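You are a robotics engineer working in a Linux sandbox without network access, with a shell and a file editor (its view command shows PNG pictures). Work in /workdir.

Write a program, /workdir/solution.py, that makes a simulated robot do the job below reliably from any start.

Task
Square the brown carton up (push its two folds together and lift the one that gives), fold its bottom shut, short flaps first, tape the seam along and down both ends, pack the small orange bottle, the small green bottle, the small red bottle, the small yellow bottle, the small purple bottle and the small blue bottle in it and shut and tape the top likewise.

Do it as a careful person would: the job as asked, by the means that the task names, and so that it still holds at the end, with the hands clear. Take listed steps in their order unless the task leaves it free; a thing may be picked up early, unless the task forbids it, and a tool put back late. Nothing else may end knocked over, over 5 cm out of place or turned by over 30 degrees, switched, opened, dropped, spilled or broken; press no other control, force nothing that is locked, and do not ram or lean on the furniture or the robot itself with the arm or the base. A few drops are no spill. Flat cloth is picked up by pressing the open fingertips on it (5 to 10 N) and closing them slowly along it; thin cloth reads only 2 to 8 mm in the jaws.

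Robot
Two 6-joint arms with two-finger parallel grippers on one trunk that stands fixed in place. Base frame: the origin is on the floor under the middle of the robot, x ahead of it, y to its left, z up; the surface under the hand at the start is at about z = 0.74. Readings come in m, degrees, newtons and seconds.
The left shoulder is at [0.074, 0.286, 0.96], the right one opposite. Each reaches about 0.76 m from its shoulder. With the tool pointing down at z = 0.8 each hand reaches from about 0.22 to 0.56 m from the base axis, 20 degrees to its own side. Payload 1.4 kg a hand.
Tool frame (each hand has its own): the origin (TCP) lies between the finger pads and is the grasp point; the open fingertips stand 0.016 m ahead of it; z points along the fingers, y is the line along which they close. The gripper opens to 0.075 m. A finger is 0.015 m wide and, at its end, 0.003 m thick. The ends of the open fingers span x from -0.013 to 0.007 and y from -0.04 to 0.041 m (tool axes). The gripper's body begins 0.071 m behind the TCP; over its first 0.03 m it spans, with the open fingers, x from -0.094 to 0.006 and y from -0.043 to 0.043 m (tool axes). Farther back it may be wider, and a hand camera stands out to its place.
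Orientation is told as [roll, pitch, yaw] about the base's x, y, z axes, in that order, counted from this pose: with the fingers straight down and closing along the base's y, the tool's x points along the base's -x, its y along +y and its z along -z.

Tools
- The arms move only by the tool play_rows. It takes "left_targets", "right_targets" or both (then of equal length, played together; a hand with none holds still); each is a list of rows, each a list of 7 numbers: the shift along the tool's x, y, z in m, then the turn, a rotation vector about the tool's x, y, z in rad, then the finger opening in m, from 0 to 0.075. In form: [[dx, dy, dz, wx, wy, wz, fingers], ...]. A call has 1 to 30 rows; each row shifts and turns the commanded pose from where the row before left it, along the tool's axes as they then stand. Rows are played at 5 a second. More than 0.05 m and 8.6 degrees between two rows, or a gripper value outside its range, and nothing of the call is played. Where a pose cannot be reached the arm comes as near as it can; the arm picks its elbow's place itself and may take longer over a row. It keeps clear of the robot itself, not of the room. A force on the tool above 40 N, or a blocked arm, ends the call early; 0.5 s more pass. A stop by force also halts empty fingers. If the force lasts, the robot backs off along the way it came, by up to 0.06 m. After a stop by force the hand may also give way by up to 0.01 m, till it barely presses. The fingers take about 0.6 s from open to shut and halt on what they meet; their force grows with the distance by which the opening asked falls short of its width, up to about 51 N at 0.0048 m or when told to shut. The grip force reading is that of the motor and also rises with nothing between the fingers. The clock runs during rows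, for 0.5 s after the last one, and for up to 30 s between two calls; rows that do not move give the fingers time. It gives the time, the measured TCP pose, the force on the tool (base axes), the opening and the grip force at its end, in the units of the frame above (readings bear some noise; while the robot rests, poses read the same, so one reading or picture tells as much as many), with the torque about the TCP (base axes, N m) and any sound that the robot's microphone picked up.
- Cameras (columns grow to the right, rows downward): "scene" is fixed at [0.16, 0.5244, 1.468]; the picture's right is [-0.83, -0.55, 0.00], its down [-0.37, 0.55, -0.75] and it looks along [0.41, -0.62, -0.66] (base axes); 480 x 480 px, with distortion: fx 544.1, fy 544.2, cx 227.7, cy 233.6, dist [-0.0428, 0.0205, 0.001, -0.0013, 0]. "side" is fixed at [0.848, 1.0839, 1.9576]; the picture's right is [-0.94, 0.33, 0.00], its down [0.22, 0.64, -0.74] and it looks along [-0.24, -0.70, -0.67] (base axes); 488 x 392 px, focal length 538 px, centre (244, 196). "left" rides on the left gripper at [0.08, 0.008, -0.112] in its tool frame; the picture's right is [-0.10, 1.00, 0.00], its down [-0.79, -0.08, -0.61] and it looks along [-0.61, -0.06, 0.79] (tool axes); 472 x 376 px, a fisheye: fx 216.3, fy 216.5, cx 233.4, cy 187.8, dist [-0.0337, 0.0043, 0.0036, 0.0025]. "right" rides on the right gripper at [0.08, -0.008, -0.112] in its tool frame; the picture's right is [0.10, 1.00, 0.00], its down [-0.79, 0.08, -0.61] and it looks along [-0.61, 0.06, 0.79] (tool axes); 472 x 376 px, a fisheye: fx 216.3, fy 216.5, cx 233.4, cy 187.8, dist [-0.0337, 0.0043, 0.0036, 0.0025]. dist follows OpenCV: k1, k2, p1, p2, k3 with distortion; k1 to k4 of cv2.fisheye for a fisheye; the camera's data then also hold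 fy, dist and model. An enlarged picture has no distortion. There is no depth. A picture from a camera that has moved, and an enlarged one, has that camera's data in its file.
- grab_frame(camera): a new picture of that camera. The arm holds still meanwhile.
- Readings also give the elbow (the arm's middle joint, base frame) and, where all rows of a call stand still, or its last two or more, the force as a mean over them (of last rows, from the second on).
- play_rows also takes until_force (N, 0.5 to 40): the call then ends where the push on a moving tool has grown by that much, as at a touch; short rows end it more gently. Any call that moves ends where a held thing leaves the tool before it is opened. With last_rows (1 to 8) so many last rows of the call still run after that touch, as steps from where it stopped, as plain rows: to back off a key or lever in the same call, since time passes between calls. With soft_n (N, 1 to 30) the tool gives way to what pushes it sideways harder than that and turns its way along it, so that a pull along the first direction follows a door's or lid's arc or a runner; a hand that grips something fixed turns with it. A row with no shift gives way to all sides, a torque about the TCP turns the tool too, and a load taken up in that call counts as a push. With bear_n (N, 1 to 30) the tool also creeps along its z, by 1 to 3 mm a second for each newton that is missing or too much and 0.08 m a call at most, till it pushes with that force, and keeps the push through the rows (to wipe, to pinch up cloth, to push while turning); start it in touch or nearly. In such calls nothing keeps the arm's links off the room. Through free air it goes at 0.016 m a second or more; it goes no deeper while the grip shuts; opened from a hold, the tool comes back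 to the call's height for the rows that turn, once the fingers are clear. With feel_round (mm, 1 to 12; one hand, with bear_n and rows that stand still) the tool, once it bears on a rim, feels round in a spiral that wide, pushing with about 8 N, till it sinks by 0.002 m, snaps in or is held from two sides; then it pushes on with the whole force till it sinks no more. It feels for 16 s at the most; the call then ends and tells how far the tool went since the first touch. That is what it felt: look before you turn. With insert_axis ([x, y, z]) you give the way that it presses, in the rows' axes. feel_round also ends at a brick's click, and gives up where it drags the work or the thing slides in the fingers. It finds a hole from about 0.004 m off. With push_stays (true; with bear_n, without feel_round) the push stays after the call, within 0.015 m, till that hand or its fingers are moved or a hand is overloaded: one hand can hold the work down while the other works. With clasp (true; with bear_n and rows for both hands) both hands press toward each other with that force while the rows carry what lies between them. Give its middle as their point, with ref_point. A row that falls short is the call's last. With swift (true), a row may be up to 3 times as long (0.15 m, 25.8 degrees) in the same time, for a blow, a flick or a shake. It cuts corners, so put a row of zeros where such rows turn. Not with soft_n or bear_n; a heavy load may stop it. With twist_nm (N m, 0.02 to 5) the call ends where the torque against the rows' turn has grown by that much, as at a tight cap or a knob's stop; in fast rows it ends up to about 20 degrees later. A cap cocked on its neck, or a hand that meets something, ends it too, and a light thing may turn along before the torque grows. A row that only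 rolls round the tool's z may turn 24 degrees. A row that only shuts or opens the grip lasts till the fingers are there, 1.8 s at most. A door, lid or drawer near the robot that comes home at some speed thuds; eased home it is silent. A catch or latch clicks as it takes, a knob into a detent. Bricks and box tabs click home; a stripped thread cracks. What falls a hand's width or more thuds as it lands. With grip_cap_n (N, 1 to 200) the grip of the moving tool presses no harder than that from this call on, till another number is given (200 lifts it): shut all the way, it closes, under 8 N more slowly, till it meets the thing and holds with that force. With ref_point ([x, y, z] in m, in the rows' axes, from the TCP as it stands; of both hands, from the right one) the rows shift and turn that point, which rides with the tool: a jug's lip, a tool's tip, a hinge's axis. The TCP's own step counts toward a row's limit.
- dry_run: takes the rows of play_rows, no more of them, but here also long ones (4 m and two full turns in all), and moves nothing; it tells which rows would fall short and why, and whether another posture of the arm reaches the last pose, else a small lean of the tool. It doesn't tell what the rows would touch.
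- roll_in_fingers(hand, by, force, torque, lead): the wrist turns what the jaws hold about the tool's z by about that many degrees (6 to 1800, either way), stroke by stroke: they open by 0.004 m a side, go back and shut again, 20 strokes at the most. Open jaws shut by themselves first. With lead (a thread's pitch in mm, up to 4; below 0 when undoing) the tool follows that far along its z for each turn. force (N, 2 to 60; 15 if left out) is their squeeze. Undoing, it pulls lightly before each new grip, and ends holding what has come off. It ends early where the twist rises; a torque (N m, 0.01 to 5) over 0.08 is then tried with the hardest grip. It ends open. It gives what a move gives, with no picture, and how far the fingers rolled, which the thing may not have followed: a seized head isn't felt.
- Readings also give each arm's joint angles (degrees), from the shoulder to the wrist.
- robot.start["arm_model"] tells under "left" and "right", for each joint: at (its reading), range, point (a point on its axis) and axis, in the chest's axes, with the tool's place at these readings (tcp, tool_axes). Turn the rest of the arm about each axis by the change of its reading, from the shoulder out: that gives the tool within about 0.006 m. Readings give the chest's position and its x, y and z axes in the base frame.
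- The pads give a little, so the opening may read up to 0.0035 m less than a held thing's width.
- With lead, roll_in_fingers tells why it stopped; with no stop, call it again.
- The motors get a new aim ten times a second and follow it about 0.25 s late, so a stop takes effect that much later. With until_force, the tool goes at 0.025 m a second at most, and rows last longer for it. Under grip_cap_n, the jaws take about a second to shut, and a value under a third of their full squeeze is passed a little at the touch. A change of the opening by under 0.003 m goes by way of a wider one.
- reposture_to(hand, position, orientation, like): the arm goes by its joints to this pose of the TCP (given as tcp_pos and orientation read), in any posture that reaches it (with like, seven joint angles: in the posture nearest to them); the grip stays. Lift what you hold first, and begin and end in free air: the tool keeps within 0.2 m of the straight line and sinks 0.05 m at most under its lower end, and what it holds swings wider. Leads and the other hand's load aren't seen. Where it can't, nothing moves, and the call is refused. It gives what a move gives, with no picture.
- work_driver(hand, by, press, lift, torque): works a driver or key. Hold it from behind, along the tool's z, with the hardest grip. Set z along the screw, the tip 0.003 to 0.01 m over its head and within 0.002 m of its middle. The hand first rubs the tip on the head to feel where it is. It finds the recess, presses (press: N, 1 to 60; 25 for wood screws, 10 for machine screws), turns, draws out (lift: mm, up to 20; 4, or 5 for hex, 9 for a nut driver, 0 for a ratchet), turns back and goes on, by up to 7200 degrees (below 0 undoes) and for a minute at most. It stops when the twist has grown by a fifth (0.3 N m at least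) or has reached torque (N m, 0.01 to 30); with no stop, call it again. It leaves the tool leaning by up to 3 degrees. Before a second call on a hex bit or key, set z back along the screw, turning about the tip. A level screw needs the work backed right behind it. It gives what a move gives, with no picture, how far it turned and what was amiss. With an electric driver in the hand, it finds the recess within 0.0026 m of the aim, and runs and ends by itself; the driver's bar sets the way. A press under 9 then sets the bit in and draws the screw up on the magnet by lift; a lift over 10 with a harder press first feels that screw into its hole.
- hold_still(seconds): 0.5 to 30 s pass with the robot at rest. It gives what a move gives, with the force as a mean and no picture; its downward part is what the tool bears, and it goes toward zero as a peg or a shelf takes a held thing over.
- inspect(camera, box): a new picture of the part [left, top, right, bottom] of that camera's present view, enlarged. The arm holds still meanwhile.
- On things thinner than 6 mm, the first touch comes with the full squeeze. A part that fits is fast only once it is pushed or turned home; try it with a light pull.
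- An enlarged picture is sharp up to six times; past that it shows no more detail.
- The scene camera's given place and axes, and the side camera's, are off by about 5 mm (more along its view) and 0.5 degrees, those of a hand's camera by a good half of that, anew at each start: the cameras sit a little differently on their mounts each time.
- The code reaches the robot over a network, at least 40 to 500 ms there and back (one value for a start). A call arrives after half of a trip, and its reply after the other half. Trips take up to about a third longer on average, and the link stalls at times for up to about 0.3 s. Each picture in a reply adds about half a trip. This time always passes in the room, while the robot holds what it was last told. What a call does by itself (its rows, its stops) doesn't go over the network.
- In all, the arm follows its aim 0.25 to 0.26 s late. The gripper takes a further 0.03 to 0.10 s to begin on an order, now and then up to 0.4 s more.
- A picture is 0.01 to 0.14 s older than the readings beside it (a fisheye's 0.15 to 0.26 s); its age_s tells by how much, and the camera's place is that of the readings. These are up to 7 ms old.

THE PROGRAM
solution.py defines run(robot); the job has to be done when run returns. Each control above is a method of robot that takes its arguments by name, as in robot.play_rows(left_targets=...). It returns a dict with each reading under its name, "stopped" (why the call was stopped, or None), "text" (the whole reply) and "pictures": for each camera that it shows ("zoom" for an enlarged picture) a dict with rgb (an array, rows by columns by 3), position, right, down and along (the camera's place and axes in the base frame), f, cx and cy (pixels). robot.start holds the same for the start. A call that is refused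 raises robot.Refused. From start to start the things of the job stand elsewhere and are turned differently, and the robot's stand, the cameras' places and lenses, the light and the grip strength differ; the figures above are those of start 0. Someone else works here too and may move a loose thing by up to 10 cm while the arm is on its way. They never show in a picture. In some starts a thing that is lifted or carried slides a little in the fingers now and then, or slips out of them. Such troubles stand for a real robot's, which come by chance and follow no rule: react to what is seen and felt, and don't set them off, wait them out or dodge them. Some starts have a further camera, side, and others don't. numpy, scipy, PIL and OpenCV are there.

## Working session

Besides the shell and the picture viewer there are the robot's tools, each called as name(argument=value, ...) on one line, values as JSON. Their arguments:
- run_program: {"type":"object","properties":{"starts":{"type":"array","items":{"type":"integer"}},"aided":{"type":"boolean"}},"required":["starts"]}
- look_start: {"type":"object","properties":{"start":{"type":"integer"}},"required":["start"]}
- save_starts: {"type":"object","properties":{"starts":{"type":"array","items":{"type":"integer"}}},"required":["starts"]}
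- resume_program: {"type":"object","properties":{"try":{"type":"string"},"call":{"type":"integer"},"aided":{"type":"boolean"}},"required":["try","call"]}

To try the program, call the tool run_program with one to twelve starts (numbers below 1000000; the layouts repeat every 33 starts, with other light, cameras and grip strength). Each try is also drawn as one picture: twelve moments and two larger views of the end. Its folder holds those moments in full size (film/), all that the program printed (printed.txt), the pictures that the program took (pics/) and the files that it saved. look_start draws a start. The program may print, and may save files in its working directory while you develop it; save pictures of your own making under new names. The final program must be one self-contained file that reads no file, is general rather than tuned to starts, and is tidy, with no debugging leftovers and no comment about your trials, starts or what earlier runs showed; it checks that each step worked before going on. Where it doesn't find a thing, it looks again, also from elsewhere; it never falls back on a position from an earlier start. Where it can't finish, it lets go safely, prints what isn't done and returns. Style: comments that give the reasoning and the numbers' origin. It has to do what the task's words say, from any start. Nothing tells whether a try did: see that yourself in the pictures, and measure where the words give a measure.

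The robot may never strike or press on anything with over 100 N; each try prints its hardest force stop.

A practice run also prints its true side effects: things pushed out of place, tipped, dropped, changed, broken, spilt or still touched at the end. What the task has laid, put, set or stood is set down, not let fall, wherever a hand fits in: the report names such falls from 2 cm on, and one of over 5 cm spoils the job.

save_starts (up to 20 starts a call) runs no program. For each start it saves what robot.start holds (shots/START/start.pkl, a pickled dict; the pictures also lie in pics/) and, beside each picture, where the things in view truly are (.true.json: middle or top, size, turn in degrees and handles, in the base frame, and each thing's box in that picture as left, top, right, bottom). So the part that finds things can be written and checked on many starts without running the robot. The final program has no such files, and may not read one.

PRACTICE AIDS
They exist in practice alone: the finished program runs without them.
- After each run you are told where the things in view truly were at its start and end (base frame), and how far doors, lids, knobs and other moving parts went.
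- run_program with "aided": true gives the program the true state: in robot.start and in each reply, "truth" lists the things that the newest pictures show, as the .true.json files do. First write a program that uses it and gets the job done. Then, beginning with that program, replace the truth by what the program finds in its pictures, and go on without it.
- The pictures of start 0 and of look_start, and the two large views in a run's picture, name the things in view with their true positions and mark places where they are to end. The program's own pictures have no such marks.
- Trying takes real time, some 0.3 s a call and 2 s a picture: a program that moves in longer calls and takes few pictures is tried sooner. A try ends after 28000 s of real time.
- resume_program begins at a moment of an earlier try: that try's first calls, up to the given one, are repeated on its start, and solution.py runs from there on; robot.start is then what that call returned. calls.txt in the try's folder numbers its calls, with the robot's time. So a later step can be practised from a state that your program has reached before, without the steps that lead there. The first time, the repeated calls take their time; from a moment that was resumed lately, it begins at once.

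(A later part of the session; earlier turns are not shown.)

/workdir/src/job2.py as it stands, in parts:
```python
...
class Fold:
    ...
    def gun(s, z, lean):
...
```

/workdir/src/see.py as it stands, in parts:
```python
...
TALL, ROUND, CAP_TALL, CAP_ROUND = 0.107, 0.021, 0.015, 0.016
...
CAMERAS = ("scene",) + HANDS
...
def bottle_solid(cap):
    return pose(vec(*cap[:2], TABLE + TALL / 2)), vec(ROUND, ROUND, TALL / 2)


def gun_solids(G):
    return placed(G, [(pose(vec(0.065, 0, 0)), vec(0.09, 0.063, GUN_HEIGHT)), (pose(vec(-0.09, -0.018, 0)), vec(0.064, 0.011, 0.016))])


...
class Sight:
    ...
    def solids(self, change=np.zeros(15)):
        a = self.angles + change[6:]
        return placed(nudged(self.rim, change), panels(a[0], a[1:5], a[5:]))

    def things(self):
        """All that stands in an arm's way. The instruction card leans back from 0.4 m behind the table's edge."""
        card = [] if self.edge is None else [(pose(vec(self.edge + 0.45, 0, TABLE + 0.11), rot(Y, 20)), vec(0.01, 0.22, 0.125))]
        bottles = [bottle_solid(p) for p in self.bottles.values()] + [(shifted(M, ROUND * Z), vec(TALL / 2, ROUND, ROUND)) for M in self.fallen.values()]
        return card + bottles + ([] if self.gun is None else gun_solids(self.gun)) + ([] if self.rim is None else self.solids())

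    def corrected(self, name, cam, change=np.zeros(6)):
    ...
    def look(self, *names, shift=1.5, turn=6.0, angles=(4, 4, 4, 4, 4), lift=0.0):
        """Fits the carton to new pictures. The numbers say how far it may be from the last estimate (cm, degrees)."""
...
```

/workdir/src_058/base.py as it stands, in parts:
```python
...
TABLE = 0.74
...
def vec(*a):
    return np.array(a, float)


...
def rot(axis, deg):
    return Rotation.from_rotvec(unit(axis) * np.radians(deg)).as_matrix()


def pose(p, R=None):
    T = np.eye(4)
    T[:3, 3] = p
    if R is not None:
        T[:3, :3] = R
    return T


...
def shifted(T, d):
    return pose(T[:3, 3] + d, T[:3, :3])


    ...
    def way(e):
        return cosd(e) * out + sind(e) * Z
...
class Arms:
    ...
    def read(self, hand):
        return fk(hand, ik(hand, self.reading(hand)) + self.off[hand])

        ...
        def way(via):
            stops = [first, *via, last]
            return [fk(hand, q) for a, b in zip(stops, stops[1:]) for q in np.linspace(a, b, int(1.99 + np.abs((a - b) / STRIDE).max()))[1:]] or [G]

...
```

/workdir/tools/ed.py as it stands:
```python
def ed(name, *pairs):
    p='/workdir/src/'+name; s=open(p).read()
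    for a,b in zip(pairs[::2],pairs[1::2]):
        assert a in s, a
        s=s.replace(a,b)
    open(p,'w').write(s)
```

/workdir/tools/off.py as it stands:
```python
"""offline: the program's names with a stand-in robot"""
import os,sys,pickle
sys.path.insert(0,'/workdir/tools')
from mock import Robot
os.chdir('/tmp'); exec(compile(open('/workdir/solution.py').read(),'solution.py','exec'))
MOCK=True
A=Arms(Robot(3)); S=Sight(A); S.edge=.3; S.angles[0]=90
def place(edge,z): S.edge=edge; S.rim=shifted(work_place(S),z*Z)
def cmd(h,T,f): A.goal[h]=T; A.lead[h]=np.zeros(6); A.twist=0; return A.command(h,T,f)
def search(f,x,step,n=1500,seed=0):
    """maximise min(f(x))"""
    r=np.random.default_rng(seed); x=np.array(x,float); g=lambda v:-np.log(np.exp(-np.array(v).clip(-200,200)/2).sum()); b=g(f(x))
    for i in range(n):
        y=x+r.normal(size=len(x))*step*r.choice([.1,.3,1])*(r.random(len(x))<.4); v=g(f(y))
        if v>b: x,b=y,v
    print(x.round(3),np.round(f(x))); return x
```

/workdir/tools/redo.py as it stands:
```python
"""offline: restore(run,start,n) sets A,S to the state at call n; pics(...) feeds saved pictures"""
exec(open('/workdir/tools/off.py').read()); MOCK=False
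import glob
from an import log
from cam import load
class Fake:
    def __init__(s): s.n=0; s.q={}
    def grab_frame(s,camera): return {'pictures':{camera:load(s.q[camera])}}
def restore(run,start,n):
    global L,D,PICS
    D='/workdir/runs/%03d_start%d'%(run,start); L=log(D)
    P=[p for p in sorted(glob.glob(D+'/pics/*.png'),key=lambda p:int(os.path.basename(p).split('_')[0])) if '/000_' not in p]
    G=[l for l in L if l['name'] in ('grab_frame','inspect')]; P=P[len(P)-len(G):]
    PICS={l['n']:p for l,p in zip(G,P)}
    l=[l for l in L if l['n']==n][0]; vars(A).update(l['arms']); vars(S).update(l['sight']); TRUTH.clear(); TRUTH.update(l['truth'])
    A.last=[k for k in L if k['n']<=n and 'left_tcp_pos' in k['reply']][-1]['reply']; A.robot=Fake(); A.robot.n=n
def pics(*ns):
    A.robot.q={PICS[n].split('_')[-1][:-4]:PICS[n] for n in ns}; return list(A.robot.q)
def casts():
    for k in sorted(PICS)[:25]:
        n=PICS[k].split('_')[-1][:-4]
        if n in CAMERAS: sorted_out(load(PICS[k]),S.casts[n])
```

```bash
cd /workdir/tools; python3 - <<'E'
from ed import ed
ed('see.py','''        """All that stands in an arm's way. The instruction card leans back from 0.4 m behind the table's edge."""
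        card = [] if self.edge is None else [(pose(vec(self.edge + 0.45, 0, TABLE + 0.11), rot(Y, 20)), vec(0.01, 0.22, 0.125))]
        bottles = [bottle_solid(p) for p in self.bottles.values()] + [(shifted(M, ROUND * Z), vec(TALL / 2, ROUND, ROUND)) for M in self.fallen.values()]
        return card + bottles + ([] if self.gun is None else gun_solids(self.gun)) + ([] if self.rim is None else self.solids())
''','''        """All that stands in an arm's way."""
        things = [bottle_solid(p) for p in self.bottles.values()] + [(shifted(M, ROUND * Z), vec(TALL / 2, ROUND, ROUND)) for M in self.fallen.values()]
        home = self.gun if self.gun_home is None else self.gun_home
        if self.edge is not None:
            # The instruction card leans back from 0.4 m behind the table's edge.
            things.append((pose(vec(self.edge + 0.45, 0, TABLE + 0.11), rot(Y, 20)), vec(0.01, 0.22, 0.125)))
        if home is not None:
            # The job's part of the table ends with the tape gun. Further left lie other things, such as folded shirts.
            things.append((pose(vec(self.edge + 0.33, home[1, 3] + 0.425, TABLE)), vec(0.3, 0.3, 0.05)))
        return things + ([] if self.gun is None else gun_solids(self.gun)) + ([] if self.rim is None else self.solids())
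''')
E
cd ..; grep -B7 -A1 'Trouble: a pose' runs/058_start6/out.txt | sed -E 's/\| C .*//; s/err\(.*//' | tr -s ' ' | cut -c1-230; echo; grep -B12 -A1 'Trouble' runs/058_start24/out.txt | sed -E 's/\| C \[[^]]*\]//; s/ 0 0 0 0 err(\([^)]*\)).*/\1/; s/ F\([^)]*\)//g' | grep -v refind | tr -s ' ' | cut -c1-170; grep -h 'tight travel' runs/058_start*/out.txt | tr -s ' ' | sort -k4 -n -r | head -8
```

```text
 look#429 sr q0.94 K(0.421 0.022 0.868; -157) 90 2 1 2 -0 90 90 90 90 
 spot#430 scene g(14 12; 1.01) r(11 19; 1.02) p(13 15; 1.03) b(11 19; 0.99) y(12 16; 1.00) o(11 13; 0.96)
 spot#431 right g(19 10; 0.99) o(15 9; 1.00) p(15 14; 0.98)
 parted 436 [ 0. 18.] [-8. 34.]
 spot#437 right g(17 14; 1.00) o(14 11; 1.00) y(47 22; 0.93)
 parted 440 [ 0. 23.] [-8. 8.]
!! 440 ["right arm can: row 1 (row 1: the arm would meet the robot's body; short by 0.034 m and 3.0 degrees)"] [0.459 0.008]
Trouble: a pose was out of reach.
end #440 | l e(3 -1 3; -0 -1 1) F(0.3 -0.2 -0.8) w74.8 | r e(-0 -0 -0; 0 0 0) F(0.4 0.1 0.4) w70.0 

 look#315 r q0.84 K(0.409 0.010 0.920; -152) 89 90 90 44 90 0 0 -0 0 err(-0 1 -0; 1) [-0.9 0. 0.1 0.4 -1.2 -0.5]
ready 3 #323 | l e(1 5 2; 2 -1 1) w0.0 | r e(1 -0 1; 0 -0 -0) w73.7 y-153 t90 bB42 W89 fB90 lB90 rB90
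 look#328 r q0.87 K(0.408 0.011 0.920; -153) 89 90 90 83 90 0 0 -0 0 err(0 3 -1; -0) [-0.9 -0.1 -0. 0.4 -1.5 -0.6]
fold 72 80 [-60. 30.] #328 | l e(1 5 2; 2 -1 1) w0.0 | r e(1 -4 -9; -2 -1 0) w73.7 y-153 t90 bB83 W89 fB90 lB90 rB90
 look#331 r q0.87 K(0.407 0.011 0.920; -154) 89 90 90 87 91 0 0 -0 0 err(-1 3 -1; -1) [-1. -0.2 -0.1 0.6 -1.6 -0.5]
fold 93 84 [-61. 29.] #331 | l e(1 5 2; 2 -1 1) w0.0 | r e(2 -4 0; -1 -1 1) w73.7 y-153 t90 bB87 W89 fB90 lB90 rB90
 parted 335 [2. 0.] [-8. 2.]
held #335 | l e(-0 2 -2; 0 -0 0) w0.0 | r e(1 -3 -1; -1 -1 1) w73.7 y-153 t90 bB88 W89 fB90 lB90 rB90
 look#337 sl q0.87 K(0.411 0.012 0.920; -153) 89 90 90 61 57 0 0 -0 0 err(2 2 -1; 0) [-1.2 0. -0.2 2.1 0. 3.2]
Trouble: the long flaps do not stay down under the right hand.
end #337 | l e(-0 2 -2; 0 -0 0) w0.0 | r e(1 -3 -1; -1 -1 1) w73.7 y-153 t90 bB88 W89 fB90 lB90 rB90
 tight travel right 25 [array([ 23., 17., 281., 136.]), array([ 28., 18., 441., 142.])]
 tight travel left 21 [array([61., 25., 54., 62.]), array([30., -5., 25., 71.])]
 tight travel left 21 [array([116., 25., 127., 70.]), array([30., 9., 31., 80.])]
 tight travel left 16 [array([84., 25., 98., 79.]), array([30., -3., 32., 71.])]
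 tight travel left 14 [array([111., 25., 122., 75.]), array([30., 2., 32., 50.])]
 tight travel left 10 [array([30., 4., 41., 43.]), array([54., 20., 48., 75.])]
 tight travel left 8 [array([115., 25., 123., 72.]), array([30., 13., 33., 83.])]
 tight travel left 5 [array([104., 25., 138., 58.]), array([30., 24., 30., 62.])]
```

```bash
cd /workdir/tools; ./dev; python3 - <<'E'
exec(open('redo.py').read())
import re
def report(S,c,g): builtins.print('%.2f(%d %d)'%(g,*S.angles[3:5].round()),end=' ')
def print(*a): pass
for run,st in [(58,s) for s in (24,4,6,11,13,14,18,25,27,30,31)]+[(56,17)]:
    builtins.print(st,end=': ')
    for m in re.finditer(r'held #(\d+)',open('/workdir/runs/%03d_start%d/out.txt'%(run,st)).read()):
        n=int(m.group(1)); restore(run,st,n); S.casts={k:[] for k in CAMERAS}; casts(); keep=S.casts
        for left in (90,52):
            l=[l for l in L if l['n']==n+1][0]; import copy; vars(A).update(copy.deepcopy(l['arms'])); vars(S).update(copy.deepcopy(l['sight'])); S.casts=keep
            S.maybe=[]; S.angles[3:5]=90,left; S.find=lambda c:None
            try: S.look(*pics(n+1,n+2),shift=1,turn=4,angles=(1,0,0,2,4))
            except Trouble as t: pass
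        builtins.print('|',end=' ')
    builtins.print()
E
```

```text
24: 0.87(90 89) 0.91(90 55) | 0.83(90 89) 0.84(90 54) | 0.92(90 87) 0.87(90 53) | 
4: 0.94(90 90) 0.91(90 52) | 0.94(91 88) 0.90(90 53) | 
6: 0.89(90 88) 0.84(90 55) | 0.93(90 88) 0.88(90 54) | 
11: 0.90(89 90) 0.86(90 51) | 0.91(90 86) 0.82(90 53) | 
13: 0.91(90 88) 0.80(90 54) | 0.92(90 89) 0.83(90 52) | 
14: 0.88(89 90) 0.84(90 56) | 0.92(90 87) 0.81(90 53) | 
18: 0.90(91 87) 0.80(90 53) | 0.93(90 89) 0.81(90 54) | 
25: 0.88(90 89) 0.80(90 53) | 0.92(90 88) 0.86(90 53) | 
27: 0.89(90 89) 0.86(90 54) | 0.93(90 87) 0.89(90 53) | 
30: 0.90(90 89) 0.80(90 53) | 0.93(90 88) 0.88(90 54) | 
31: 0.90(90 89) 0.81(90 53) | 0.91(91 87) 0.81(90 53) | 
17: 0.91(89 90) 0.82(90 53) | 0.91(90 87) 0.84(90 52) | 0.92(91 86) 0.84(90 53) | 
```

```bash
cd /workdir; ls; wc src/*.py
```

```text
__pycache__
pics
runs
shots
solution.py
src
src_053
src_056
src_058
start0
tools
v
   505   3309  23612 src/base.py
   119   1108   8426 src/dbg.py
    22    155   1293 src/devrun.py
    37    245   1894 src/gun.py
   558   3691  26924 src/job1.py
   614   4338  31085 src/job2.py
   374   3194  22384 src/see.py
  2229  16040 115618 total
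```

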